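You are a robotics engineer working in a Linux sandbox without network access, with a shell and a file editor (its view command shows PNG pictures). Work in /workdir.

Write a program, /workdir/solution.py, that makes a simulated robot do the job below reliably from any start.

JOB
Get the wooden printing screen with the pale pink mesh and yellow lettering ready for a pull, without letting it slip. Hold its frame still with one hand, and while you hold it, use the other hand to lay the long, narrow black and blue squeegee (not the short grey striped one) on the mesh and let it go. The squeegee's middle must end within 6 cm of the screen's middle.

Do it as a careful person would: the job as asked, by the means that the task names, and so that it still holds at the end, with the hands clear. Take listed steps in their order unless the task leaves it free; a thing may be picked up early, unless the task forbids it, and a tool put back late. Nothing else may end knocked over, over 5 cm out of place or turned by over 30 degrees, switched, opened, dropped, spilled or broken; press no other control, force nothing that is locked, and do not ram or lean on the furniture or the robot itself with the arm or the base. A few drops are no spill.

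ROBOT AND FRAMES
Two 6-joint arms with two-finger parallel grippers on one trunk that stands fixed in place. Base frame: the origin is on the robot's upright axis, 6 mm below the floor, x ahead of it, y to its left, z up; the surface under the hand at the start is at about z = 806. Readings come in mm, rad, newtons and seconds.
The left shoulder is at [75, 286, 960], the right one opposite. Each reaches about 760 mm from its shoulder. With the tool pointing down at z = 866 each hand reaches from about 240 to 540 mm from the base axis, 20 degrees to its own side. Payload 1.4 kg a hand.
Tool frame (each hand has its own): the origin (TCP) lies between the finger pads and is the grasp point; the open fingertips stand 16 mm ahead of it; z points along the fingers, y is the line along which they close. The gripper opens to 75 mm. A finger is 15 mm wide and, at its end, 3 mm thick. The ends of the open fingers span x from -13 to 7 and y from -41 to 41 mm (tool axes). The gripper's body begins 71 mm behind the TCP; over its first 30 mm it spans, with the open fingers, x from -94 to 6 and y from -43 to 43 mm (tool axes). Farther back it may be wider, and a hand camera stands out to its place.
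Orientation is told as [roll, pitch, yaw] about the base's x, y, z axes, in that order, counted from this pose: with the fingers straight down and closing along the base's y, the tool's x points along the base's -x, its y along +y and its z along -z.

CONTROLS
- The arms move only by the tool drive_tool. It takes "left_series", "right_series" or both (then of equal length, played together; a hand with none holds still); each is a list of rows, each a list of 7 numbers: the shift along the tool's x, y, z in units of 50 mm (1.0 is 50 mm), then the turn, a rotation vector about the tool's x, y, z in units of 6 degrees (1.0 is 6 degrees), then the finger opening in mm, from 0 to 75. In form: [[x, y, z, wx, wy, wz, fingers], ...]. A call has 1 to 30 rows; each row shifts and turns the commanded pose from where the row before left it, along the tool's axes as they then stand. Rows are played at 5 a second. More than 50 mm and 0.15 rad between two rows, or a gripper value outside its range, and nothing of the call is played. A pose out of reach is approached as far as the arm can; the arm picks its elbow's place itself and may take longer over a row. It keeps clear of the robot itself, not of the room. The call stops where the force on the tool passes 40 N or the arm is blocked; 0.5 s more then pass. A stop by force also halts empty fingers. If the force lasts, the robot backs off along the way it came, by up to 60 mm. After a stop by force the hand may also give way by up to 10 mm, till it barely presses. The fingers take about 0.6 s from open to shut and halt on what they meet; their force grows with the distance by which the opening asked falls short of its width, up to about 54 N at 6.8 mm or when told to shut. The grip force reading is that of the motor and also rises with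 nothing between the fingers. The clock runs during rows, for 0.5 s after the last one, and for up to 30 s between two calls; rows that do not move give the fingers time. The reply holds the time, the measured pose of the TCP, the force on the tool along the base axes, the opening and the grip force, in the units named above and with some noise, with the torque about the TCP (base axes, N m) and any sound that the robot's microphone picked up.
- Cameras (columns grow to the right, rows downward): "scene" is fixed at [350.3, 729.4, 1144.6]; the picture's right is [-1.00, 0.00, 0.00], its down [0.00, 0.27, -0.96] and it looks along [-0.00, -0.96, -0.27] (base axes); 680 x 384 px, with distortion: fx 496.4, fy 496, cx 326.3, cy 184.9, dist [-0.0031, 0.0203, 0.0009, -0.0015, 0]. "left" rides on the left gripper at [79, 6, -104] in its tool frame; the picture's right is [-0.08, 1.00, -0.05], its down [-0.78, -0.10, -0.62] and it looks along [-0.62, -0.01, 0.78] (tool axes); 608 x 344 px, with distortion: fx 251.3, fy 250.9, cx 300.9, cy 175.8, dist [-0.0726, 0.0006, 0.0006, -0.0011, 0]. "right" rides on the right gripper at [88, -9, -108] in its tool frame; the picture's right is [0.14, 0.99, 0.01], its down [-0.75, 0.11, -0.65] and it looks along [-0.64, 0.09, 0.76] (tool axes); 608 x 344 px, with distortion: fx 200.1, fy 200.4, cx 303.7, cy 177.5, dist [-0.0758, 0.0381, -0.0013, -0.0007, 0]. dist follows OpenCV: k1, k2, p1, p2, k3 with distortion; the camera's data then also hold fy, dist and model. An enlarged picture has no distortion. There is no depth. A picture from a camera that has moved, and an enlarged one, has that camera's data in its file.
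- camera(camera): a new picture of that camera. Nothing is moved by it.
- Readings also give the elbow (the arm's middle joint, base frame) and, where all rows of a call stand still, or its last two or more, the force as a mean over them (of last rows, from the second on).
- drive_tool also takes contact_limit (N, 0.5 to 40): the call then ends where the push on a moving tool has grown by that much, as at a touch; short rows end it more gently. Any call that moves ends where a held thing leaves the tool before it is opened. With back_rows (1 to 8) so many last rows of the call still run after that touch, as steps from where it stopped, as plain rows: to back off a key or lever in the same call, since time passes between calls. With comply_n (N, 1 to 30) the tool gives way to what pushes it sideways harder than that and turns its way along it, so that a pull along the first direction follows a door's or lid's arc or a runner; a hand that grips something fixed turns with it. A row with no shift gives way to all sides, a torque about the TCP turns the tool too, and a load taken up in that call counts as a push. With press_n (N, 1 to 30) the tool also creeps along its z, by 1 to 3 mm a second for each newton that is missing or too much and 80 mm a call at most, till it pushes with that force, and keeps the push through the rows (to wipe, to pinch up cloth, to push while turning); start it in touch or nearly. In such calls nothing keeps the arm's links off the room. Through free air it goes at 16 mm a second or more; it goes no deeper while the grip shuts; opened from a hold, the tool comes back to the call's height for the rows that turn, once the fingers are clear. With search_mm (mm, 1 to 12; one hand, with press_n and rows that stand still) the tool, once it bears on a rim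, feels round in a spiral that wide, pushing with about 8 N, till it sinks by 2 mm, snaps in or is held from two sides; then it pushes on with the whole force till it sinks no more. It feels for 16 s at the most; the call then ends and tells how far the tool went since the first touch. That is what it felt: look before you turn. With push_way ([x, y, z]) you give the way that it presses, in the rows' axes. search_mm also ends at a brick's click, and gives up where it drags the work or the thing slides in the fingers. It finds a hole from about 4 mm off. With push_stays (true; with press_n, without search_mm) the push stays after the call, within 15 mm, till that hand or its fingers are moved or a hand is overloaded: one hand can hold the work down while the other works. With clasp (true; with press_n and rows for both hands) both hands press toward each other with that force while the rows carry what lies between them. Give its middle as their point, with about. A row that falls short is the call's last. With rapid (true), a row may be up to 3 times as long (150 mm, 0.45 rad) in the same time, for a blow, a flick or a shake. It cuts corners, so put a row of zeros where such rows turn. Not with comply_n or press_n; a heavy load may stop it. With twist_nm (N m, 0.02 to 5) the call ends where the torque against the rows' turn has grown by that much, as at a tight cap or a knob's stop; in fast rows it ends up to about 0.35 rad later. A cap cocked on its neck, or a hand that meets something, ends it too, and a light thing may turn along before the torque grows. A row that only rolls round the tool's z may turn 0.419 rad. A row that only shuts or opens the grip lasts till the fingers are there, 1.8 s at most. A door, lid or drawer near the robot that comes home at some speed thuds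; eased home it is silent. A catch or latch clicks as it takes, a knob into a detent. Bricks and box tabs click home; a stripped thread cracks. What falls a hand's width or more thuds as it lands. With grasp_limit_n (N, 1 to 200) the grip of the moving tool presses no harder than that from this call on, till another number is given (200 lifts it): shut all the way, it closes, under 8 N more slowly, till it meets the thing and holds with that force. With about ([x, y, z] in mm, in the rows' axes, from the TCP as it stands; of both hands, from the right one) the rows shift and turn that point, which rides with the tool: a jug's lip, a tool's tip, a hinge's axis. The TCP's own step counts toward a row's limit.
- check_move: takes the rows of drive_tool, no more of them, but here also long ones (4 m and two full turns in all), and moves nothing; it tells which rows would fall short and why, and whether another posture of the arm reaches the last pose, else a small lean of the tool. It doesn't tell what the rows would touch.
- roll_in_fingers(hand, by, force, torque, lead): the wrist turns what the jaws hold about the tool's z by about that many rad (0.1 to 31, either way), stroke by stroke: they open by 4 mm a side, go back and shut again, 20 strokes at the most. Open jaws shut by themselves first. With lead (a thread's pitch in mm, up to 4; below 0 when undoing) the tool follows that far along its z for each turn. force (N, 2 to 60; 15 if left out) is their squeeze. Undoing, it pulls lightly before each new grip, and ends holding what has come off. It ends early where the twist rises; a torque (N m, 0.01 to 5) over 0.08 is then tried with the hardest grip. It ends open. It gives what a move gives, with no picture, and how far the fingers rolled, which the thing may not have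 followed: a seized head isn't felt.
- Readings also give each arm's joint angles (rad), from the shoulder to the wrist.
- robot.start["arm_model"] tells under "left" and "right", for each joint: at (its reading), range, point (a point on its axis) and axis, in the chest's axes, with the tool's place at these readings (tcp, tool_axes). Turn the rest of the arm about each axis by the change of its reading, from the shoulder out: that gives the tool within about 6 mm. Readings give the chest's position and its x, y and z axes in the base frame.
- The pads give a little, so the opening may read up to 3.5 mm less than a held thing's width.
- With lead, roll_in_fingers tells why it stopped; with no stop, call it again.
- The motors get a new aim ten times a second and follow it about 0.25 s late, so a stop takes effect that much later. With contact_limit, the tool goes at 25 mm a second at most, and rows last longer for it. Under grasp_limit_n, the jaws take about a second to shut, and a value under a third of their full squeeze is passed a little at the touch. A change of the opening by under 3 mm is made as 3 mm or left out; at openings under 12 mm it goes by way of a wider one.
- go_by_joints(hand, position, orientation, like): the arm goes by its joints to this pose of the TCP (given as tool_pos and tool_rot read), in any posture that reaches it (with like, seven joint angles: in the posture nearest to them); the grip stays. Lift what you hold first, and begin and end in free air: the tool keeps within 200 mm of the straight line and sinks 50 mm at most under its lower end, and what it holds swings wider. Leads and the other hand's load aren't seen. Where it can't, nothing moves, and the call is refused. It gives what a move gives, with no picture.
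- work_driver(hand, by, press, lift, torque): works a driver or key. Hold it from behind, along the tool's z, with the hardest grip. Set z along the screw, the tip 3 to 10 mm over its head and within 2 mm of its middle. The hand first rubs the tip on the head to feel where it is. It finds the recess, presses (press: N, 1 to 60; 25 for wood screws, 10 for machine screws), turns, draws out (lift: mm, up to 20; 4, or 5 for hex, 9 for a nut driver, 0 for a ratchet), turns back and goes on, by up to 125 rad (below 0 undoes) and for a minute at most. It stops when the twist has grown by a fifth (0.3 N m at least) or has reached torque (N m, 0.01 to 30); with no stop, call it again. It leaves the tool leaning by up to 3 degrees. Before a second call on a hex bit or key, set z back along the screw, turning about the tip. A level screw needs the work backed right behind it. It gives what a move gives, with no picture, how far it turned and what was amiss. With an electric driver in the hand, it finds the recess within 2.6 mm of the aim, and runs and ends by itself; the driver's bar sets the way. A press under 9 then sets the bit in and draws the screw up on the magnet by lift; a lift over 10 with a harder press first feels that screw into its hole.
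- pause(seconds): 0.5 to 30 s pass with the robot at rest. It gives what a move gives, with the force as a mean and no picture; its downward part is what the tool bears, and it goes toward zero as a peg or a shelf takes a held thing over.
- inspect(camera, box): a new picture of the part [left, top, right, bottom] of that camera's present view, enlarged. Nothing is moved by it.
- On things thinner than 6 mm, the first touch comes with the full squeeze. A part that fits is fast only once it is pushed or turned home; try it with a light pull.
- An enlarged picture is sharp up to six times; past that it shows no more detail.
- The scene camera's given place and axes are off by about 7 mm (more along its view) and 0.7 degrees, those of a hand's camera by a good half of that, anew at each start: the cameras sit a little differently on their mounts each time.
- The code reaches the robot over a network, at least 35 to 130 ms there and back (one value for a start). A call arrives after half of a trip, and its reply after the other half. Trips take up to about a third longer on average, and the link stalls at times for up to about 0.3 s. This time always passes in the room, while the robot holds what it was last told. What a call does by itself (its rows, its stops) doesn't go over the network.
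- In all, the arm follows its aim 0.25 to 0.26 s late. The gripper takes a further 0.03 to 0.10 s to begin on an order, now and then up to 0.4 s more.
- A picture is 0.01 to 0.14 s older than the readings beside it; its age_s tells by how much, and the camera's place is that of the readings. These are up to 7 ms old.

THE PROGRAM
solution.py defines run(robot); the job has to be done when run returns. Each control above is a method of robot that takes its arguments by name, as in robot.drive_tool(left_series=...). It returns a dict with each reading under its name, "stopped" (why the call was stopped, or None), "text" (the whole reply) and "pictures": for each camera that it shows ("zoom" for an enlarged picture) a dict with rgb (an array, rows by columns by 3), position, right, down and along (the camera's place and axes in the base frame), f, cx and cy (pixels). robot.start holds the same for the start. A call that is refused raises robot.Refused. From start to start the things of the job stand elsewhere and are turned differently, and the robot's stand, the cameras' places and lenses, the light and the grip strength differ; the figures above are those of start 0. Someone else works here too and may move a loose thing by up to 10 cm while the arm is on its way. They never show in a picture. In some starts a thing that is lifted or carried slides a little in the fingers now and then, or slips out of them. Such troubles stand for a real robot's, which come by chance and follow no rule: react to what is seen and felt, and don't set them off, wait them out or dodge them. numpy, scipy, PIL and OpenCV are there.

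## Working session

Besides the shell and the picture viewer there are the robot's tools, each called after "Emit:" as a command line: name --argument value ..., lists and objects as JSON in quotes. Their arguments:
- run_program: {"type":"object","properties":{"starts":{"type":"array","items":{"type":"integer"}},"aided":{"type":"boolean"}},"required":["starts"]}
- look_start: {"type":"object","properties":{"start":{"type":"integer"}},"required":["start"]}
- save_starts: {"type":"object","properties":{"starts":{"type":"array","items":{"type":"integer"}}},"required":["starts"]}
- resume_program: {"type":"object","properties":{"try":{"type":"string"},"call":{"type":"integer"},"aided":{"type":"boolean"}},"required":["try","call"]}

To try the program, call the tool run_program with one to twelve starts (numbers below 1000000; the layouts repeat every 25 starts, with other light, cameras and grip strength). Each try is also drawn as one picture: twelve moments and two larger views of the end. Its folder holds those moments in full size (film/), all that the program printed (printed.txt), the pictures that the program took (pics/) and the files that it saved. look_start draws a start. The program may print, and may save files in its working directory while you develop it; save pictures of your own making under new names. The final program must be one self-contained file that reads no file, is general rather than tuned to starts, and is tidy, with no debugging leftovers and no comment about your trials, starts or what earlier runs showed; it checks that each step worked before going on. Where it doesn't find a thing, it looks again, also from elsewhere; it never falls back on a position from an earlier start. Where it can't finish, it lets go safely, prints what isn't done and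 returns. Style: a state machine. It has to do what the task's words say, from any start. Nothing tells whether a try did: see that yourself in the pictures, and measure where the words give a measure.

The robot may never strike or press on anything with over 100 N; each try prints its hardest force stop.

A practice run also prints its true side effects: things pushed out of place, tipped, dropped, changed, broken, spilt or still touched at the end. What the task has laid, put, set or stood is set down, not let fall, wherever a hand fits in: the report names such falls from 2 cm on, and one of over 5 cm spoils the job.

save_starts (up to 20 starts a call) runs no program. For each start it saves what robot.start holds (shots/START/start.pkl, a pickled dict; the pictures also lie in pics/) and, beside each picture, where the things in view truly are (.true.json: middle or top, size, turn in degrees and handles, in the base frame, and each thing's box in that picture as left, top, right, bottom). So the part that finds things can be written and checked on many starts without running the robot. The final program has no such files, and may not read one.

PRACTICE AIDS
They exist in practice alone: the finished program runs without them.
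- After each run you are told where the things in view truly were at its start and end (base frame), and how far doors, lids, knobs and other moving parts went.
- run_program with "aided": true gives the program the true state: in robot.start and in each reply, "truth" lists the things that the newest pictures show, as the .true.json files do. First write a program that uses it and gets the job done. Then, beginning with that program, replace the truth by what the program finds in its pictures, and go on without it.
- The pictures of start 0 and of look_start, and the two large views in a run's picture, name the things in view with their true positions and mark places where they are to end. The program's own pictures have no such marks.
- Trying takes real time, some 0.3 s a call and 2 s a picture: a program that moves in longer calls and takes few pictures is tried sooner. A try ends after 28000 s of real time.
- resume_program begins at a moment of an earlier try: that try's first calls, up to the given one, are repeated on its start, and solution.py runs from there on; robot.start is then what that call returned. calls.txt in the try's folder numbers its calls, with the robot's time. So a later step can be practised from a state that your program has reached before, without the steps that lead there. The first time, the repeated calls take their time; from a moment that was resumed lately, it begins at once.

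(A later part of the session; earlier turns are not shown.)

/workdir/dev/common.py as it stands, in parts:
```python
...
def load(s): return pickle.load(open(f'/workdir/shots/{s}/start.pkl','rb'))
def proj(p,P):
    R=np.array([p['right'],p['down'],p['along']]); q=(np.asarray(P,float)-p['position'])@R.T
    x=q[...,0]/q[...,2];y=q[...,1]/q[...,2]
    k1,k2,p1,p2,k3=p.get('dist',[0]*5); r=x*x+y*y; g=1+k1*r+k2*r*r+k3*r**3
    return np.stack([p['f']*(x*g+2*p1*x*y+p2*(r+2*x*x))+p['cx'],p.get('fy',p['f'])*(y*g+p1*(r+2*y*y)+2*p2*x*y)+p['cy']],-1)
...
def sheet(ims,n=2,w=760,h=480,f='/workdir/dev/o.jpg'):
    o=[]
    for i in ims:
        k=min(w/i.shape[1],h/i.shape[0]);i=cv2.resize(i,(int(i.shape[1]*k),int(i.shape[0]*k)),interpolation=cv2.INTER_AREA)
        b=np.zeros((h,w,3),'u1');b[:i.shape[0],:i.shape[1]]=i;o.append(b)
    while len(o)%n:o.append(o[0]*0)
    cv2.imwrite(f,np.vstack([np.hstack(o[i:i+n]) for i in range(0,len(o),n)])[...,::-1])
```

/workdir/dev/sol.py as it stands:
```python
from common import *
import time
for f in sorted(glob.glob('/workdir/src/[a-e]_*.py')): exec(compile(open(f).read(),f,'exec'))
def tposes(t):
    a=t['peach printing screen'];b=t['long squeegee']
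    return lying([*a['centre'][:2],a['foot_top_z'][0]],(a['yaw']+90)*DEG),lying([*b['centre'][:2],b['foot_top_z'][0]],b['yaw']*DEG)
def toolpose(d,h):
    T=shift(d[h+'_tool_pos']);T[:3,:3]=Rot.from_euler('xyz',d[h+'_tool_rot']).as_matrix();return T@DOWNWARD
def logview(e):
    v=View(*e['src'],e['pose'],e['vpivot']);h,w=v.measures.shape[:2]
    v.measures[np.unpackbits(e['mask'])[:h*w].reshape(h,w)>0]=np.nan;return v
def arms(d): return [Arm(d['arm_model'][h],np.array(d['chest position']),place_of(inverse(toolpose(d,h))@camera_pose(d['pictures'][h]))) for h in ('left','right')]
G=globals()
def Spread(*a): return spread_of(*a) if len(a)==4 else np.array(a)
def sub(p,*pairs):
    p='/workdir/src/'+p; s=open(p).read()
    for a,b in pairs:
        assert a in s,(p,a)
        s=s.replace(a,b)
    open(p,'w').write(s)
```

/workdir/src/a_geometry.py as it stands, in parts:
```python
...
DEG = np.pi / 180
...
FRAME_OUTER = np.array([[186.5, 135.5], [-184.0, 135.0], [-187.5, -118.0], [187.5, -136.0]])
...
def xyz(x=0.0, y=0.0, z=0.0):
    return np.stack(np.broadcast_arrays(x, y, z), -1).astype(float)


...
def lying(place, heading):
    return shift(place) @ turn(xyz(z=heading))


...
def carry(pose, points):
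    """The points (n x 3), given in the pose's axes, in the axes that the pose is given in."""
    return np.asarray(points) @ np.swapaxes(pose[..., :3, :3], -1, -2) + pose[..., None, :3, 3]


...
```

```bash
cd /workdir/dev && export OMP_NUM_THREADS=1 && cat common.py | head -50; cat > corner.py <<'E'
from sol import *
import json
for s in range(35):
    t={x['name']:x for x in json.load(open(f'../shots/{s}/pics/000_scene.true.json'))['things']}
    a=t['peach printing screen']
    S=lying([*a['centre'][:2],a['foot_top_z'][0]],(a['yaw']+90)*DEG)
    c=carry(S,xyz(*FRAME_OUTER.T))
    i=np.argmin(c[:,0])
    print(s,a['centre'],a['size'],a['yaw'],c[i].round())
E
python3 corner.py
```

```text
import pickle,json,numpy as np,cv2,sys,glob
from scipy.spatial.transform import Rotation as Rot
np.set_printoptions(precision=2,suppress=True,linewidth=170)
def truth(s):
    t={}
    for f in glob.glob(f'/workdir/shots/{s}/pics/*.true.json'):
        for x in json.load(open(f))['things']: t[x['name']]=x
    return t
def load(s): return pickle.load(open(f'/workdir/shots/{s}/start.pkl','rb'))
def proj(p,P):
    R=np.array([p['right'],p['down'],p['along']]); q=(np.asarray(P,float)-p['position'])@R.T
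    x=q[...,0]/q[...,2];y=q[...,1]/q[...,2]
    k1,k2,p1,p2,k3=p.get('dist',[0]*5); r=x*x+y*y; g=1+k1*r+k2*r*r+k3*r**3
    return np.stack([p['f']*(x*g+2*p1*x*y+p2*(r+2*x*x))+p['cx'],p.get('fy',p['f'])*(y*g+p1*(r+2*y*y)+2*p2*x*y)+p['cy']],-1)
def rz(a): return Rot.from_euler('z',a,degrees=True).as_matrix()
def overlay(G,shape,v,pose,rgb,k=3,pad=25):
    m,f,a,c=G['trace_edges'](shape,v,pose,2)
    p=v.project(G['carry'](pose,m))
    im=cv2.resize(rgb,None,fx=k,fy=k,interpolation=cv2.INTER_CUBIC)
    for x,y,w in zip(p,f,c):
        cv2.circle(im,tuple(np.int32((x+.5)*k)),2,(255,0,0),-1)
        if w>.3: cv2.circle(im,tuple(np.int32((y+.5)*k)),1,(0,255,0),-1)
    if len(p)==0: return im
    lo=np.maximum(p.min(0)-pad,0).astype(int)*k;hi=(p.max(0)+pad).astype(int)*k
    return im[lo[1]:hi[1],lo[0]:hi[0]]
def sheet(ims,n=2,w=760,h=480,f='/workdir/dev/o.jpg'):
    o=[]
    for i in ims:
        k=min(w/i.shape[1],h/i.shape[0]);i=cv2.resize(i,(int(i.shape[1]*k),int(i.shape[0]*k)),interpolation=cv2.INTER_AREA)
        b=np.zeros((h,w,3),'u1');b[:i.shape[0],:i.shape[1]]=i;o.append(b)
    while len(o)%n:o.append(o[0]*0)
    cv2.imwrite(f,np.vstack([np.hstack(o[i:i+n]) for i in range(0,len(o),n)])[...,::-1])
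0 [377.0, -131.0, 818.0] [271.0, 375.0, 25.0] -96.0 [ 178. -229.  806.]
1 [470.0, -135.0, 818.0] [271.0, 375.0, 25.0] 84.0 [ 270. -250.  806.]
2 [384.0, -58.0, 807.0] [271.0, 375.0, 25.0] 40.0 [160.  -2. 794.]
3 [490.0, -189.0, 811.0] [271.0, 375.0, 25.0] 116.0 [ 262. -149.  799.]
4 [397.0, -155.0, 810.0] [271.0, 375.0, 25.0] 78.0 [ 186. -249.  798.]
5 [379.0, -159.0, 822.0] [271.0, 375.0, 25.0] -102.0 [ 171. -235.  809.]
6 [436.0, -203.0, 819.0] [271.0, 375.0, 25.0] -16.0 [ 256. -343.  807.]
7 [409.0, -38.0, 806.0] [271.0, 375.0, 25.0] 93.0 [215.  88. 794.]
8 [478.0, -150.0, 805.0] [271.0, 375.0, 25.0] 72.0 [ 259. -221.  793.]
9 [316.0, -80.0, 812.0] [271.0, 375.0, 25.0] -172.0 [173.  89. 800.]
10 [441.0, -160.0, 819.0] [271.0, 375.0, 25.0] 4.0 [293.  17. 807.]
11 [540.0, -122.0, 804.0] [271.0, 375.0, 25.0] -63.0 [315. -85. 791.]
12 [408.0, -148.0, 810.0] [271.0, 375.0, 25.0] 5.0 [257.  26. 798.]
13 [386.0, -166.0, 821.0] [271.0, 375.0, 25.0] -99.0 [ 182. -253.  808.]
14 [407.0, -129.0, 806.0] [271.0, 375.0, 25.0] -101.0 [ 200. -209.  793.]
15 [431.0, -271.0, 816.0] [271.0, 375.0, 25.0] -173.0 [291. -99. 804.]
16 [530.0, -191.0, 811.0] [271.0, 375.0, 25.0] -118.0 [ 309. -207.  799.]
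17 [500.0, -224.0, 816.0] [271.0, 375.0, 25.0] -172.0 [357. -55. 803.]
18 [467.0, -146.0, 815.0] [271.0, 375.0, 25.0] 86.0 [ 272. -268.  802.]
19 [556.0, -143.0, 813.0] [271.0, 375.0, 25.0] 92.0 [364. -14. 800.]
20 [493.0, -165.0, 814.0] [271.0, 375.0, 25.0] -75.0 [280. -82. 801.]
21 [534.0, -143.0, 820.0] [271.0, 375.0, 25.0] -155.0 [348. -23. 807.]
22 [543.0, -155.0, 806.0] [271.0, 375.0, 25.0] -62.0 [ 317. -122.  793.]
23 [459.0, -183.0, 812.0] [271.0, 375.0, 25.0] -172.0 [316. -14. 799.]
24 [392.0, -136.0, 803.0] [271.0, 375.0, 25.0] 95.0 [193. -17. 791.]
25 [377.0, -131.0, 818.0] [271.0, 375.0, 25.0] -96.0 [ 178. -229.  806.]
26 [470.0, -135.0, 818.0] [271.0, 375.0, 25.0] 84.0 [ 270. -250.  806.]
27 [384.0, -58.0, 807.0] [271.0, 375.0, 25.0] 40.0 [160.  -2. 794.]
28 [490.0, -189.0, 811.0] [271.0, 375.0, 25.0] 116.0 [ 262. -149.  799.]
29 [397.0, -155.0, 810.0] [271.0, 375.0, 25.0] 78.0 [ 186. -249.  798.]
30 [379.0, -159.0, 822.0] [271.0, 375.0, 25.0] -102.0 [ 171. -235.  809.]
31 [436.0, -203.0, 819.0] [271.0, 375.0, 25.0] -16.0 [ 256. -343.  807.]
32 [409.0, -38.0, 806.0] [271.0, 375.0, 25.0] 93.0 [215.  88. 794.]
33 [478.0, -150.0, 805.0] [271.0, 375.0, 25.0] 72.0 [ 259. -221.  793.]
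34 [316.0, -80.0, 812.0] [271.0, 375.0, 25.0] -172.0 [173.  89. 800.]
```

```bash
cd /workdir && python3 -c "
from PIL import Image
import glob
fs=['shots/2/pics/000_scene.png','shots/2/pics/000_left.png','shots/2/pics/000_right.png','runs/020_start502/pics/093_left.png']
W=Image.new('RGB',(1700,960))
for i,f in enumerate(fs):
    W.paste(Image.open(f).resize((850,480),Image.LANCZOS),((i%2)*850,(i//2)*480))
W.save('dev/o.jpg',quality=90)
"
```

```text
(no output)
```

View /workdir/dev/o.jpg

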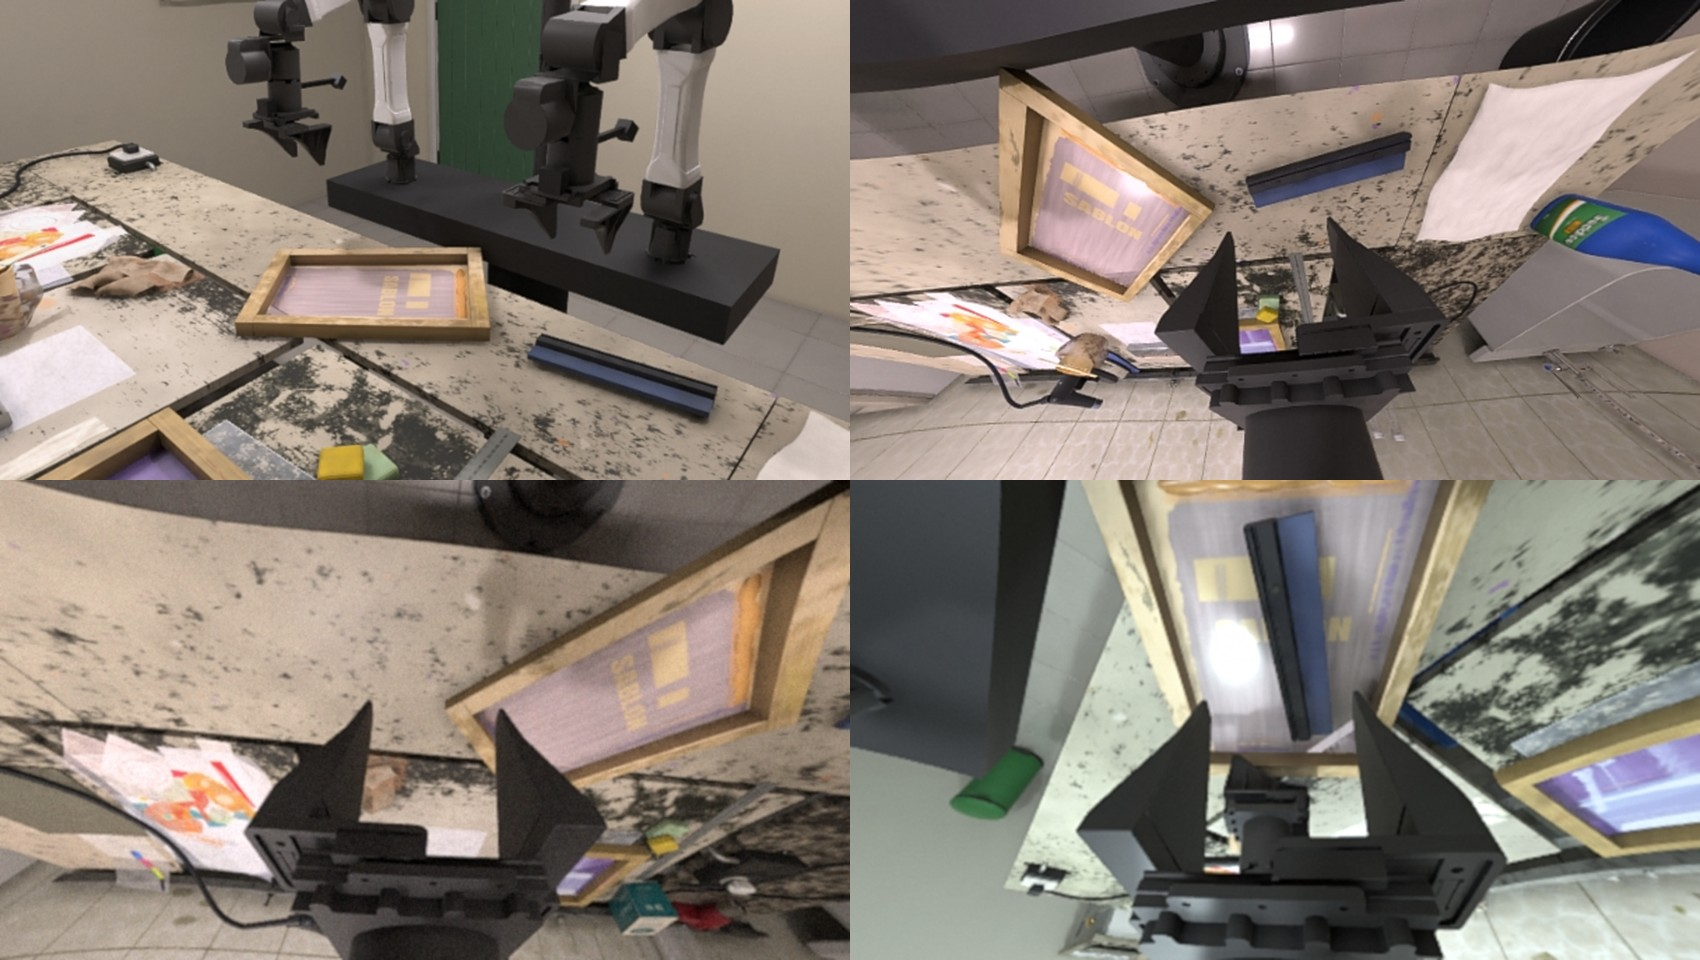

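```bash
cd /workdir/dev && export OMP_NUM_THREADS=1 && cat > beam.py <<'E'
from sol import *
from scipy.optimize import least_squares
d=load(2);p=d['pictures']['scene']
print(p['rgb'].shape, np.array(d['arm_model']['left']['point'])[:2]+d['chest position'])
px=np.array([(730,307),(724,342),(779,248),(326,180),(329,203)])/1.25
def f(v):
    xf,xb,y,zt,zb=v
    return (proj(p,[(xf,y,zt),(xf,y,zb),(xb,y,zt),(xf,-y,zt),(xf,-y,zb)])-px).ravel()
r=least_squares(f,[150,-50,420,880,810]);print(r.x,r.fun)
ims=[]
for s,c in ((2,'scene'),(9,'scene'),(2,'left'),(5,'scene'),(9,'left'),(27,'left')):
    p=load(s)['pictures'][c];im=cv2.resize(p['rgb'],None,fx=2,fy=2,interpolation=cv2.INTER_CUBIC)
    im=np.uint8(255*(im/255)**.6)
    xf,xb,y,zt,zb=r.x
    for z in (zt,zb):
        for q in proj(p,xyz(xf,np.linspace(-y,y,40),z)):
            if np.abs(q).max()<2000: cv2.circle(im,tuple(np.int32((q+.5)*2)),2,(255,0,0),-1)
    ims.append(im)
sheet(ims,n=2,w=850,h=480)
E
python3 beam.py
```

```text
(384, 680, 3) [[ 59.8 299.9 919.1]
 [ 79.7 298.3 960. ]]
[ 147.83 -110.11  440.98  850.19  791.78] [-0.07  0.45 -1.31  0.15  1.07  0.92  0.8  -1.56 -0.08 -0.62]
```

View /workdir/dev/o.jpg

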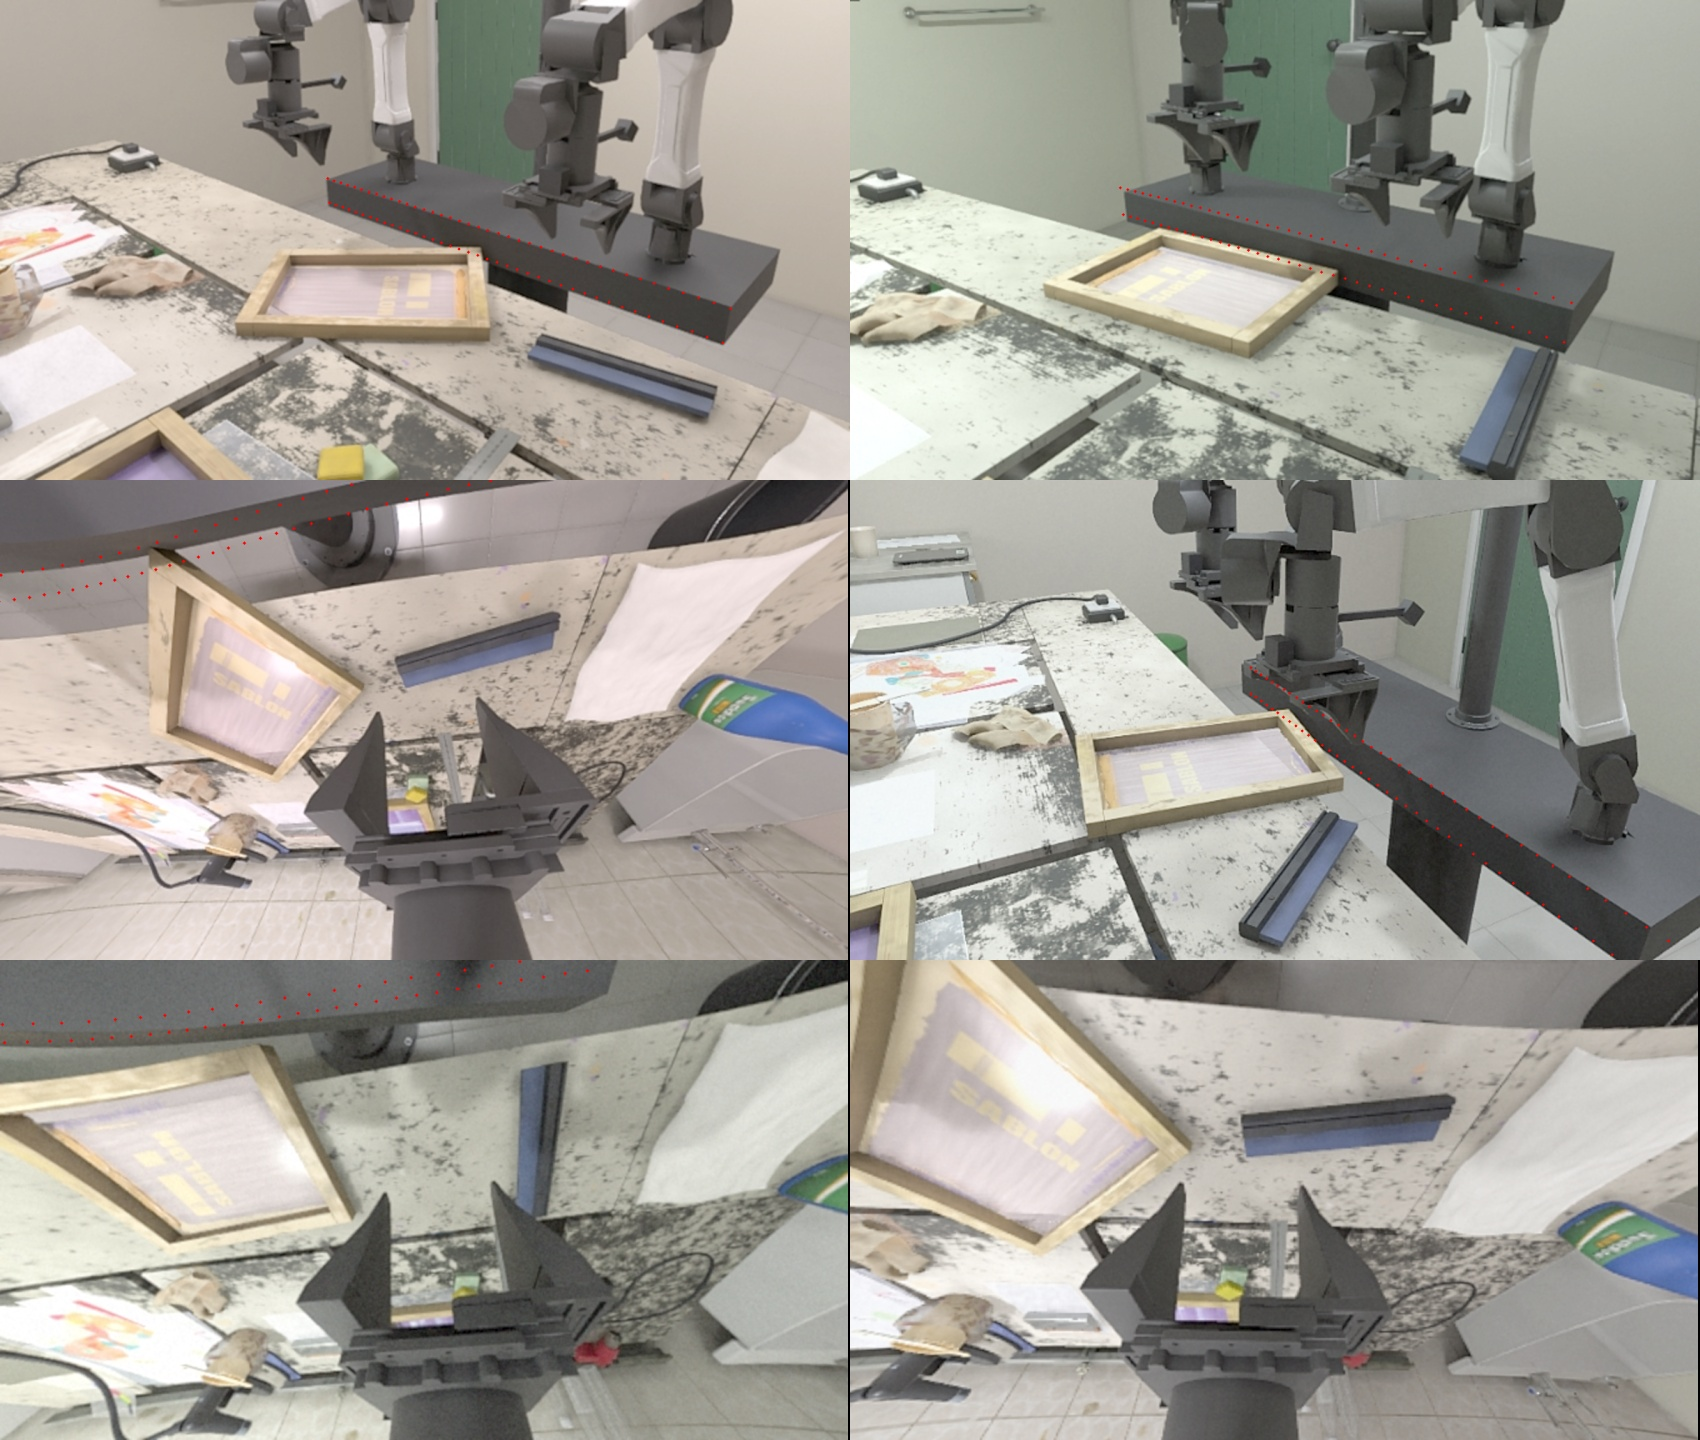

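```bash
cd /workdir && ls dev/*.py | tr '\n' ' '; cat > solution.py <<'E'
import numpy as np
from scipy.spatial.transform import Rotation
def run(robot):
    r = robot.start
    R = Rotation.from_euler("xyz", r["right_tool_rot"]).as_matrix() @ np.diag([-1, 1, -1.])
    def rows(v, n, w): return [list(R.T @ np.array(v) / 50 / n) + [0, 0, 0, w]] * n
    r = robot.drive_tool(right_series=rows((7, 0, 0), 5, 0)); print(r["right_tool_pos"], r["right_contact_force"])
    robot.drive_tool(right_series=rows((0, 0, 0), 4, 75))
    r = robot.drive_tool(right_series=rows((0, 0, 135), 8, 75)); print(r["right_tool_pos"])
E
```

```text
dev/ba.py dev/beam.py dev/c1.py dev/c2.py dev/c3.py dev/c4.py dev/common.py dev/corner.py dev/ed.py dev/fing.py dev/mont.py dev/moved.py dev/ov.py dev/reloc_all.py dev/relocate.py dev/slides.py dev/sol.py dev/stats.py dev/t1.py dev/t2.py dev/t3.py dev/t4.py dev/t5.py dev/t6.py dev/v.py 
```

Emit:
resume_program --try "020_start502" --call 75 --aided true

```text
start 502: the program ran to its end; ended at 155 s after 3 calls; force stops 0; side effects: none; picture: runs/021_start502/film.png
truly, at the start (base frame, mm): peach printing screen middle [384.0, -58.0, 807.0], turned 40.0 degrees; long squeegee middle [334.0, 354.0, 805.0], turned -81.0 degrees; inky rag middle [614.0, -426.0, 801.0], its own corners [[639.0, -404.0, 795.0], [708.0, -465.0, 795.0], [653.0, -471.0, 796.0], [563.0, -345.0, 796.0]], 55% lying open; sponge middle [669.0, 228.0, 804.0]; sponge middle [688.0, 220.0, 825.0]
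truly, at the end (base frame, mm): peach printing screen middle [382.0, -57.0, 807.0], turned 40.0 degrees; long squeegee middle [389.0, -41.0, 808.0], turned -41.0 degrees; inky rag middle [614.0, -426.0, 801.0], its own corners [[639.0, -404.0, 795.0], [708.0, -465.0, 795.0], [653.0, -471.0, 796.0], [563.0, -345.0, 796.0]], 55% lying open; ink spatula middle [801.0, -411.0, 896.0], turned 18.0 degrees; sponge middle [669.0, 228.0, 804.0]; sponge middle [688.0, 220.0, 825.0]; ink tub middle [825.0, -423.0, 845.0], turned -90.0 degrees; inky plastic bag middle [824.0, -423.0, 828.0]
[441.6, -234.6, 819.1] [-5.8, -2.4, 0.8]
[446.0, -234.3, 943.5]
```

```bash
cd /workdir && sed -i 's/rows((7, 0, 0), 5, 0)/rows((0, 0, 0), 5, 0)/' solution.py && cat dev/t6.py | head -50; cat dev/moved.py dev/stats.py | head -60
```

```text
from sol import *
d=load(3);L,R=arms(d);M=inverse(toolpose(d,'left'))@camera_pose(d['pictures']['left'])
log=pickle.load(open('../runs/005_start3/log.pkl','rb'))
print(log[10]['read'])
for i in (10,11,13,15):
    T=camera_pose(log[i]['src'][0])@inverse(M);j=L.posture(T)
    print(place_of(T),heading_of(T@DOWNWARD)/DEG,T[:3,2],j.wrist,j.slack,np.arccos(-T[:3,0]@j.outward)/DEG,length(j.knuckle-j.shoulder))
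ims=[]
for s in (0,3,17):
    d=load(s);log=pickle.load(open(f'../runs/005_start{s}/log.pkl','rb'))
    for i in (3,4,5,1,7,9,10,15):
        e=log[i];h=e['cam'];M=inverse(toolpose(d,h))@camera_pose(d['pictures'][h])
        v=View(*e['src'],M,np.zeros(3))
        t=fit(FINGERTIPS,v,np.eye(4),Spread(5,5,.1*DEG,.1*DEG),np.zeros(3),np.zeros(6));print(s,h,place_of(t.pose),np.round(t[1:],2))
        if i in(4,9): ims.append(overlay(G,FINGERTIPS,v,t.pose,e['src'][0]['rgb'],k=5,pad=10))
sheet(ims,h=260)
from sol import *
import pickle
for r in sorted(glob.glob('../runs/0*_*')):
    try: L=pickle.load(open(r+'/log.pkl','rb'))
    except Exception: continue
    P=[]
    for e in L:
        if e.get('state') in('lift','bring_over_mesh'): break
        if e['name']=='Q' and e['res'][1]>0.85: P.append(e['res'][0])
    if len(P)>1 and length((place_of(P[-1])-place_of(P[0]))[:2])>30:
        a,b=place_of(P[0])[:2],place_of(P[-1])[:2]
        print(r[8:],a.round(),b.round(),(b-a).round(),'h',round(heading_of(P[0])/DEG),round(heading_of(P[-1])/DEG),'sh',length(a-(75,286)).round(),length(b-(75,286)).round(),'base',length(a).round(),length(b).round())
from sol import *
import pickle,sys
rows=[]
for r in sorted(glob.glob('../runs/01[0-9]_*'))+sorted(glob.glob('../runs/00[89]_*')):
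    try: L=pickle.load(open(r+'/log.pkl','rb'))
    except Exception as e: print(r,e); continue
    for i,e in enumerate(L):
        pose,sup,n=e['res']; sp=np.array(e['spread'])
        if len(sp)!=6: continue
        lev,_=levelled(pose,e['pivot'])
        dz=place_of(lev)[2]-place_of(e['guess'])[2]
        rows.append((r[8:],i,e['name'],e['cam'],e['state'],sup,n,dz,sp[2],tilt_of(pose)/DEG,sp[4]/DEG))
print(len(rows))
for x in rows:
    if x[5]>0.55 and (abs(x[7])>1.0*x[8] or x[9]>1.3*x[10]): print(*[f'{v:.2f}' if isinstance(v,float) else v for v in x])
print('low support')
for x in rows:
    if x[5]<0.78: print(*[f'{v:.2f}' if isinstance(v,float) else v for v in x])
```

Emit:
resume_program --try "020_start502" --call 75 --aided true

```text
start 502: the program ran to its end; ended at 154 s after 3 calls; force stops 0; side effects: peach screen is still touched; picture: runs/022_start502/film.png
truly, at the start (base frame, mm): peach printing screen middle [384.0, -58.0, 807.0], turned 40.0 degrees; long squeegee middle [334.0, 354.0, 805.0], turned -81.0 degrees; inky rag middle [614.0, -426.0, 801.0], its own corners [[639.0, -404.0, 795.0], [708.0, -465.0, 795.0], [653.0, -471.0, 796.0], [563.0, -345.0, 796.0]], 55% lying open; sponge middle [669.0, 228.0, 804.0]; sponge middle [688.0, 220.0, 825.0]
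truly, at the end (base frame, mm): peach printing screen middle [382.0, -57.0, 807.0], turned 40.0 degrees; long squeegee middle [388.0, -42.0, 808.0], turned -41.0 degrees; inky rag middle [614.0, -426.0, 801.0], its own corners [[639.0, -404.0, 795.0], [708.0, -465.0, 795.0], [653.0, -471.0, 796.0], [563.0, -345.0, 796.0]], 55% lying open; sponge middle [669.0, 228.0, 804.0]; ink spatula middle [801.0, -411.0, 896.0], turned 18.0 degrees; sponge middle [688.0, 220.0, 825.0]; ink tub middle [825.0, -423.0, 845.0], turned -90.0 degrees; inky plastic bag middle [824.0, -423.0, 828.0]
[440.5, -234.3, 818.9] [-1.4, -0.9, 0.2]
[438.5, -234.8, 942.4]
```

```bash
cd /workdir && for r in runs/020_* runs/019_* runs/018_*; do echo "== $r"; awk '/^[a-z]/{s=$1} /SLIP/{print "   SLIP in", s} /TRUE peach/{print "  ", s, $0}' $r/trace.txt; done; python3 - <<'E'
import json
for s in (20,11,19,16,0,1,2,3,23,24):
    t=json.load(open(f'/workdir/shots/{s}/pics/000_scene.true.json'))['things'][0];print(s,t['centre'],t['yaw'])
E
```

```text
== runs/020_start420
   grip_frame   TRUE peach [493.0, -166.0, 814.0] -75.0 0 [801.0, 826.0]
   grip_squeegee   TRUE peach [493.0, -165.0, 814.0] -75.0 0 [801.0, 826.0]
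   SLIP in bring_over_mesh
== runs/020_start436
   SLIP in bring_over_mesh
== runs/020_start441
   reach_for_squeegee   TRUE peach [531.0, -191.0, 811.0] -118.0 0 [799.0, 824.0]
   grip_squeegee   TRUE peach [531.0, -190.0, 811.0] -118.0 0 [799.0, 824.0]
   SLIP in bring_over_mesh
== runs/020_start444
   grip_frame   TRUE peach [556.0, -144.0, 813.0] 92.0 0 [800.0, 826.0]
   reach_for_squeegee   TRUE peach [555.0, -144.0, 813.0] 92.0 0 [800.0, 825.0]
   SLIP in bring_over_mesh
   let_frame_go   TRUE peach [555.0, -143.0, 813.0] 92.0 0 [800.0, 825.0]
== runs/020_start500
   SLIP in bring_over_mesh
   recover_squeegee   TRUE peach [377.0, -130.0, 818.0] -96.0 0 [806.0, 831.0]
   lay_down   TRUE peach [378.0, -130.0, 818.0] -96.0 0 [806.0, 831.0]
== runs/020_start501
   SLIP in bring_over_mesh
   bring_over_mesh   TRUE peach [467.0, -139.0, 819.0] 85.0 0 [806.0, 831.0]
   recover_squeegee   TRUE peach [467.0, -139.0, 818.0] 85.0 0 [806.0, 831.0]
   reach_for_squeegee   TRUE peach [467.0, -138.0, 818.0] 85.0 0 [806.0, 831.0]
   bring_over_mesh   TRUE peach [467.0, -137.0, 818.0] 85.0 0 [806.0, 831.0]
== runs/020_start502
   grip_frame   TRUE peach [384.0, -57.0, 807.0] 40.0 0 [794.0, 819.0]
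   SLIP in bring_over_mesh
   grip_squeegee   TRUE peach [382.0, -58.0, 807.0] 40.0 0 [794.0, 819.0]
   lift   TRUE peach [382.0, -57.0, 807.0] 40.0 0 [794.0, 819.0]
== runs/020_start503
   grip_frame   TRUE peach [489.0, -189.0, 811.0] 116.0 0 [799.0, 824.0]
   SLIP in bring_over_mesh
== runs/019_start344
   grip_frame   TRUE peach [555.0, -144.0, 813.0] 92.0 0 [800.0, 826.0]
   let_frame_go   TRUE peach [555.0, -143.0, 813.0] 92.0 0 [800.0, 826.0]
== runs/019_start469
   reach_for_squeegee   TRUE peach [555.0, -143.0, 813.0] 92.0 0 [800.0, 825.0]
   lay_down   TRUE peach [559.0, -152.0, 814.0] 89.0 0 [800.0, 827.0]
   lay_down   TRUE peach [560.0, -152.0, 814.0] 89.0 0 [800.0, 827.0]
   let_squeegee_go   TRUE peach [560.0, -151.0, 814.0] 89.0 0 [800.0, 827.0]
   let_frame_go   TRUE peach [560.0, -151.0, 813.0] 89.0 0 [800.0, 825.0]
== runs/019_start494
   grip_squeegee   TRUE peach [555.0, -143.0, 813.0] 92.0 0 [800.0, 826.0]
   let_squeegee_go   TRUE peach [556.0, -143.0, 813.0] 92.0 0 [800.0, 825.0]
== runs/019_start519
   reach_for_squeegee   TRUE peach [555.0, -143.0, 813.0] 92.0 0 [800.0, 826.0]
== runs/019_start544
== runs/019_start569
   grip_frame   TRUE peach [555.0, -144.0, 813.0] 92.0 0 [800.0, 826.0]
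== runs/018_start452
   grip_frame   TRUE peach [383.0, -57.0, 807.0] 40.0 0 [794.0, 819.0]
   reach_for_squeegee   TRUE peach [384.0, -57.0, 807.0] 40.0 0 [794.0, 819.0]
== runs/018_start453
   grip_frame   TRUE peach [489.0, -189.0, 811.0] 116.0 0 [799.0, 824.0]
   bring_over_mesh   TRUE peach [490.0, -189.0, 811.0] 116.0 0 [799.0, 824.0]
== runs/018_start466
   reach_for_squeegee   TRUE peach [531.0, -191.0, 811.0] -118.0 0 [799.0, 824.0]
== runs/018_start469
   lay_down   TRUE peach [560.0, -153.0, 814.0] 89.0 0 [800.0, 827.0]
   let_frame_go   TRUE peach [560.0, -153.0, 813.0] 89.0 0 [800.0, 825.0]
== runs/018_start473
== runs/018_start474
   grip_frame   TRUE peach [392.0, -137.0, 803.0] 95.0 0 [791.0, 816.0]
20 [493.0, -165.0, 814.0] -75.0
11 [540.0, -122.0, 804.0] -63.0
19 [556.0, -143.0, 813.0] 92.0
16 [530.0, -191.0, 811.0] -118.0
0 [377.0, -131.0, 818.0] -96.0
1 [470.0, -135.0, 818.0] 84.0
2 [384.0, -58.0, 807.0] 40.0
3 [490.0, -189.0, 811.0] 116.0
23 [459.0, -183.0, 812.0] -172.0
24 [392.0, -136.0, 803.0] 95.0
```

```bash
cd /workdir && for r in runs/013_start344 runs/014_start344 runs/015_start344 runs/016_start419 runs/017_start444 runs/009_start119; do echo "== $r"; awk '/^[a-z]/{s=$1} /SLIP/{print "   SLIP in", s} /PLAN/{if(!p++)print} /TRUE peach/{print "  ", s, $0}' $r/trace.txt; done; sed -n '/^lay_down/,/^check/p' runs/019_start469/trace.txt; grep -n . runs/019_start469/reads.txt | sed -n 26,42p | cut -c1-190;  sed -n '/^lay_down/,/^check/p' runs/018_start469/trace.txt
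```

```text
== runs/013_start344
  PLAN hold [ 38. 122.] h2| grip s-60 l32 h-82->-24| off [10.2 -9.6] skew -27 roll 5 room 23 slack 16
   grip_frame   TRUE peach [556.0, -144.0, 813.0] 92.0 0 [800.0, 826.0]
   grip_squeegee   TRUE peach [555.0, -144.0, 813.0] 92.0 0 [800.0, 826.0]
   lift   TRUE peach [556.0, -144.0, 813.0] 92.0 0 [800.0, 825.0]
   let_frame_go   TRUE peach [559.0, -153.0, 813.0] 89.0 0 [800.0, 825.0]
== runs/014_start344
  PLAN hold [ 38. 122.] h2| grip s-60 l32 h-82->-24| off [10.2 -9.6] skew -27 roll 5 room 23 slack 16
   grip_frame   TRUE peach [556.0, -144.0, 813.0] 92.0 0 [800.0, 825.0]
   reach_for_squeegee   TRUE peach [559.0, -153.0, 814.0] 89.0 0 [800.0, 827.0]
   reach_for_squeegee   TRUE peach [559.0, -152.0, 814.0] 89.0 0 [800.0, 827.0]
   let_squeegee_go   TRUE peach [559.0, -152.0, 813.0] 89.0 0 [800.0, 826.0]
== runs/015_start344
  PLAN hold [ 38. 122.] h2| grip s-60 l32 h-82->-24| off [10.2 -9.6] skew -27 roll 5 room 23 slack 16
   grip_frame   TRUE peach [556.0, -144.0, 813.0] 92.0 0 [800.0, 825.0]
   grip_frame   TRUE peach [558.0, -154.0, 814.0] 89.0 0 [800.0, 828.0]
   reach_for_squeegee   TRUE peach [558.0, -153.0, 814.0] 90.0 0 [800.0, 828.0]
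   lift   TRUE peach [558.0, -152.0, 814.0] 90.0 0 [800.0, 828.0]
   let_frame_go   TRUE peach [558.0, -152.0, 813.0] 90.0 0 [800.0, 825.0]
== runs/016_start419
  PLAN hold [ 38. 122.] h3| grip s-60 l32 h-83->-23| off [13.8 -2.4] skew -27 roll 5 room 30 slack 18
   SLIP in bring_over_mesh
== runs/017_start444
  PLAN hold [ 38. 122.] h2| grip s-45 l32 h-83->-24| off [10.2 -9.6] skew -27 roll 5 room 23 slack 19
   grip_squeegee   TRUE peach [555.0, -143.0, 813.0] 92.0 0 [800.0, 826.0]
   lift   TRUE peach [556.0, -143.0, 813.0] 92.0 0 [800.0, 825.0]
   SLIP in bring_over_mesh
   grip_squeegee   TRUE peach [555.0, -143.0, 813.0] 92.0 0 [800.0, 826.0]
   grip_squeegee   TRUE peach [555.0, -144.0, 813.0] 92.0 0 [800.0, 826.0]
== runs/009_start119
  PLAN hold [ 39. 122.] h2| grip s-60 l32 h-82->-23| off [13.8 -2.3] skew -27 roll 5 room 30 slack 19
   grip_squeegee   TRUE peach [555.0, -143.0, 813.0] 92.0 0 [800.0, 826.0]
   lift   TRUE peach [556.0, -143.0, 813.0] 92.0 0 [800.0, 825.0]
   let_squeegee_go   TRUE peach [555.0, -143.0, 813.0] 92.0 0 [800.0, 825.0]
lay_down #39 t74 w 51.8 26.2
  TRUE long  [546.0, -141.0, 856.0] -25.0 4 [839.0, 873.0]
    mv l [  5.5 -15.6 -11.9] err [ 1.1 -0.1  1.1] [-0.3 -0.4 -0. ] F [-11.4, 11.7, -4.5]
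  TRUE long  [546.0, -140.0, 839.0] -25.0 5 [821.0, 858.0]
    mv l [ -1.1   0.1 -15.1] err [ 0.8 -0.4  0.2] [0.4 0.5 0.1] F [3.1, -3.4, -0.4]
  TRUE long  [547.0, -140.0, 818.0] -25.0 4 [801.0, 835.0]
    mv l [ -0.8   0.4 -12.2] err [ 1.1 -1.  -9.5] [0.4 0.2 0.3] F [2.1, 0.2, -1.9]
  TRUE peach [559.0, -152.0, 814.0] 89.0 0 [800.0, 827.0]
  TRUE long  [543.0, -137.0, 821.0] -25.0 4 [806.0, 835.0]
    mv l [-1.1  1.   9.5] err [-1.7  3.4 -7.8] [0.7 0.5 0. ] F [1.4, -0.4, -3.0]
  TRUE peach [560.0, -152.0, 814.0] 89.0 0 [800.0, 827.0]
  TRUE long  [544.0, -139.0, 816.0] -25.0 4 [803.0, 829.0]
  touch [ 0.9 -1.6 -6.7] [1.1, -1.1, -2.3]
let_squeegee_go #44 t83 w 51.8 26.2
  TRUE long  [544.0, -139.0, 815.0] -25.0 0 [803.0, 826.0]
  grip l (75.0,) 74.6 0.1 [1.8, -1.4, -2.6] z 835.0 1.6s
  TRUE peach [560.0, -151.0, 814.0] 89.0 0 [800.0, 827.0]
    mv l [ 0.  0. 42.] err [ 4.9 -4.4 14.7] [-1.9 -1.8 -0.1] F [-4.0, 4.5, -1.2]
    mv l [ -4.9   4.4 -14.7] err [-0.3  0.6  7. ] [-0.3 -0.3  0. ] F [2.8, -2.6, 2.5]
check_result #47 t87 w 74.6 26.2
26:34 drive 66.0 R [523.4, -264.9, 824.1] [-0.056, -0.186, 0.052] F[-3.8, -1.5, 1.2] w26.2 g29.1 L [404.0, 184.0, 867.9] w51.8 S [555.0, -143.0, 813.0] 92.0 *
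27:35 pause 67.1 R [523.4, -264.9, 824.1] [-0.056, -0.186, 0.052] F[-2.8, -0.9, 0.7] w26.2 g29.0 L [404.0, 183.9, 867.8] w51.8 S [555.0, -143.0, 813.0] 92.0 *
28:37 drive 73.4 R [523.4, -264.9, 824.1] [-0.056, -0.186, 0.052] F[-2.8, -1.6, 1.3] w26.2 g28.8 L [477.3, -107.1, 883.9] w51.8 S [555.0, -143.0, 813.0] 92.0 *
29:38 pause 74.4 R [523.4, -264.9, 824.1] [-0.056, -0.186, 0.052] F[-2.4, -1.1, 0.9] w26.2 g29.2 L [477.3, -107.1, 883.8] w51.8 S [555.0, -143.0, 813.0] 92.0 *
30:40 drive 78.3 R [523.4, -264.8, 824.1] [-0.056, -0.186, 0.052] F[-3.4, -0.6, 1.0] w26.2 g28.7 L [483.9, -122.8, 873.0] w51.8 S [555.0, -143.0, 813.0] 92.0 *
31:41 drive 79.5 R [523.4, -264.9, 824.1] [-0.056, -0.186, 0.052] F[-2.9, -1.1, 1.1] w26.2 g28.7 L [483.6, -123.1, 858.1] w51.8 S [555.0, -143.0, 813.0] 92.0 *
32:42 drive 80.6 R [523.4, -264.8, 824.1] [-0.056, -0.186, 0.052] F[-2.4, -1.3, 0.7] w26.2 g28.7 L [483.9, -123.7, 836.4] w51.8 S [555.0, -143.0, 813.0] 92.0 *
33:43 drive 81.5 R [522.2, -270.8, 824.3] [-0.058, -0.181, 0.023] F[-4.7, -1.8, 0.4] w26.6 g29.3 L [481.1, -119.3, 838.1] w51.8 S [559.0, -152.0, 814.0] 89.0 *
34:44 drive 83.3 R [522.5, -270.4, 824.2] [-0.056, -0.183, 0.023] F[-3.0, -2.4, -0.3] w26.2 g28.9 L [482.0, -120.9, 831.4] w51.8 S [560.0, -152.0, 814.0] 89.0 *
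35:45 drive 84.9 R [522.5, -270.4, 824.1] [-0.056, -0.183, 0.023] F[-3.0, -2.2, 0.3] w26.2 g29.1 L [486.7, -125.6, 835.0] w74.6 S [560.0, -152.0, 814.0] 89.0 *
36:46 drive 86.3 R [522.5, -270.4, 824.1] [-0.056, -0.183, 0.023] F[-2.5, -2.3, 0.1] w26.2 g29.0 L [491.6, -130.0, 891.7] w74.6 S [560.0, -151.0, 814.0] 89.0 *
37:47 drive 87.3 R [522.6, -270.3, 824.1] [-0.056, -0.183, 0.021] F[-3.4, -2.5, 0.2] w26.2 g28.8 L [486.4, -125.0, 884.0] w74.6 S [560.0, -151.0, 814.0] 89.0 *
38:48 drive 89.1 R [522.7, -270.1, 824.1] [-0.054, -0.183, 0.021] F[-2.9, -2.7, 0.5] w26.2 g28.2 L [417.3, -28.9, 967.8] w74.6 S [560.0, -151.0, 814.0] 89.0 *
39:49 pause 90.1 R [522.7, -270.1, 824.1] [-0.054, -0.183, 0.021] F[-1.9, -2.1, -0.8] w26.2 g28.8 L [417.1, -29.0, 968.0] w74.6 S [560.0, -151.0, 814.0] 89.0 *
40:51 drive 95.8 R [522.9, -269.9, 824.1] [-0.052, -0.185, 0.019] F[-2.8, -1.5, 0.3] w26.2 g28.2 L [334.5, 221.6, 1004.6] w74.6 S [560.0, -151.0, 814.0] 89.0 *
41:52 drive 97.6 R [523.3, -264.8, 822.7] [-0.056, -0.188, 0.043] F[-2.9, -1.3, 0.2] w74.9 g0.0 L [334.5, 221.5, 1004.5] w74.6 S [560.0, -151.0, 813.0] 89.0 *
42:53 drive 100.2 R [523.0, -264.3, 947.3] [-0.057, -0.182, 0.054] F[6.1, 0.0, 1.9] w74.9 g0.0 L [334.5, 221.5, 1004.5] w74.6 S [560.0, -151.0, 813.0] 89.0 *
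lay_down #36 t70 w 51.5 25.9
  TRUE peach [560.0, -153.0, 814.0] 89.0 0 [800.0, 827.0]
  TRUE long  [546.0, -100.0, 853.0] -7.0 13 [834.0, 872.0]
    mv l [  1.6 -11.3 -16.6] err [0.2 0.7 2.1] [0.6 0.3 0.2] F [-2.2, 2.5, -1.8]
  TRUE long  [547.0, -102.0, 830.0] -7.0 13 [812.0, 848.0]
    mv l [ -0.2  -0.7 -16.1] err [ 1.2 -0.6 -6.1] [ 0.1 -0.1  0.2] F [2.2, -2.0, -1.5]
  TRUE long  [545.0, -100.0, 826.0] -7.0 13 [807.0, 845.0]
    mv l [-1.2  0.6  6.1] err [-0.9  0.5 -9.1] [0.5 0.4 0.2] F [6.1, -4.8, -2.9]
  TRUE long  [548.0, -103.0, 815.0] -7.0 14 [797.0, 832.0]
  touch [  2.6  -3.  -13.7] [-4.2, 5.1, -1.0]
let_squeegee_go #40 t78 w 51.5 25.9
  TRUE long  [548.0, -106.0, 814.0] -7.0 0 [803.0, 825.0]
  grip l (75.0,) 74.6 0.1 [1.9, -0.1, 0.2] z 842.8 1.6s
    mv l [ 0.  0. 42.] err [ 1.2  0.2 -7.8] [-0.2 -0.1 -0. ] F [1.1, 0.0, -2.1]
check_result #42 t81 w 74.6 25.9
```

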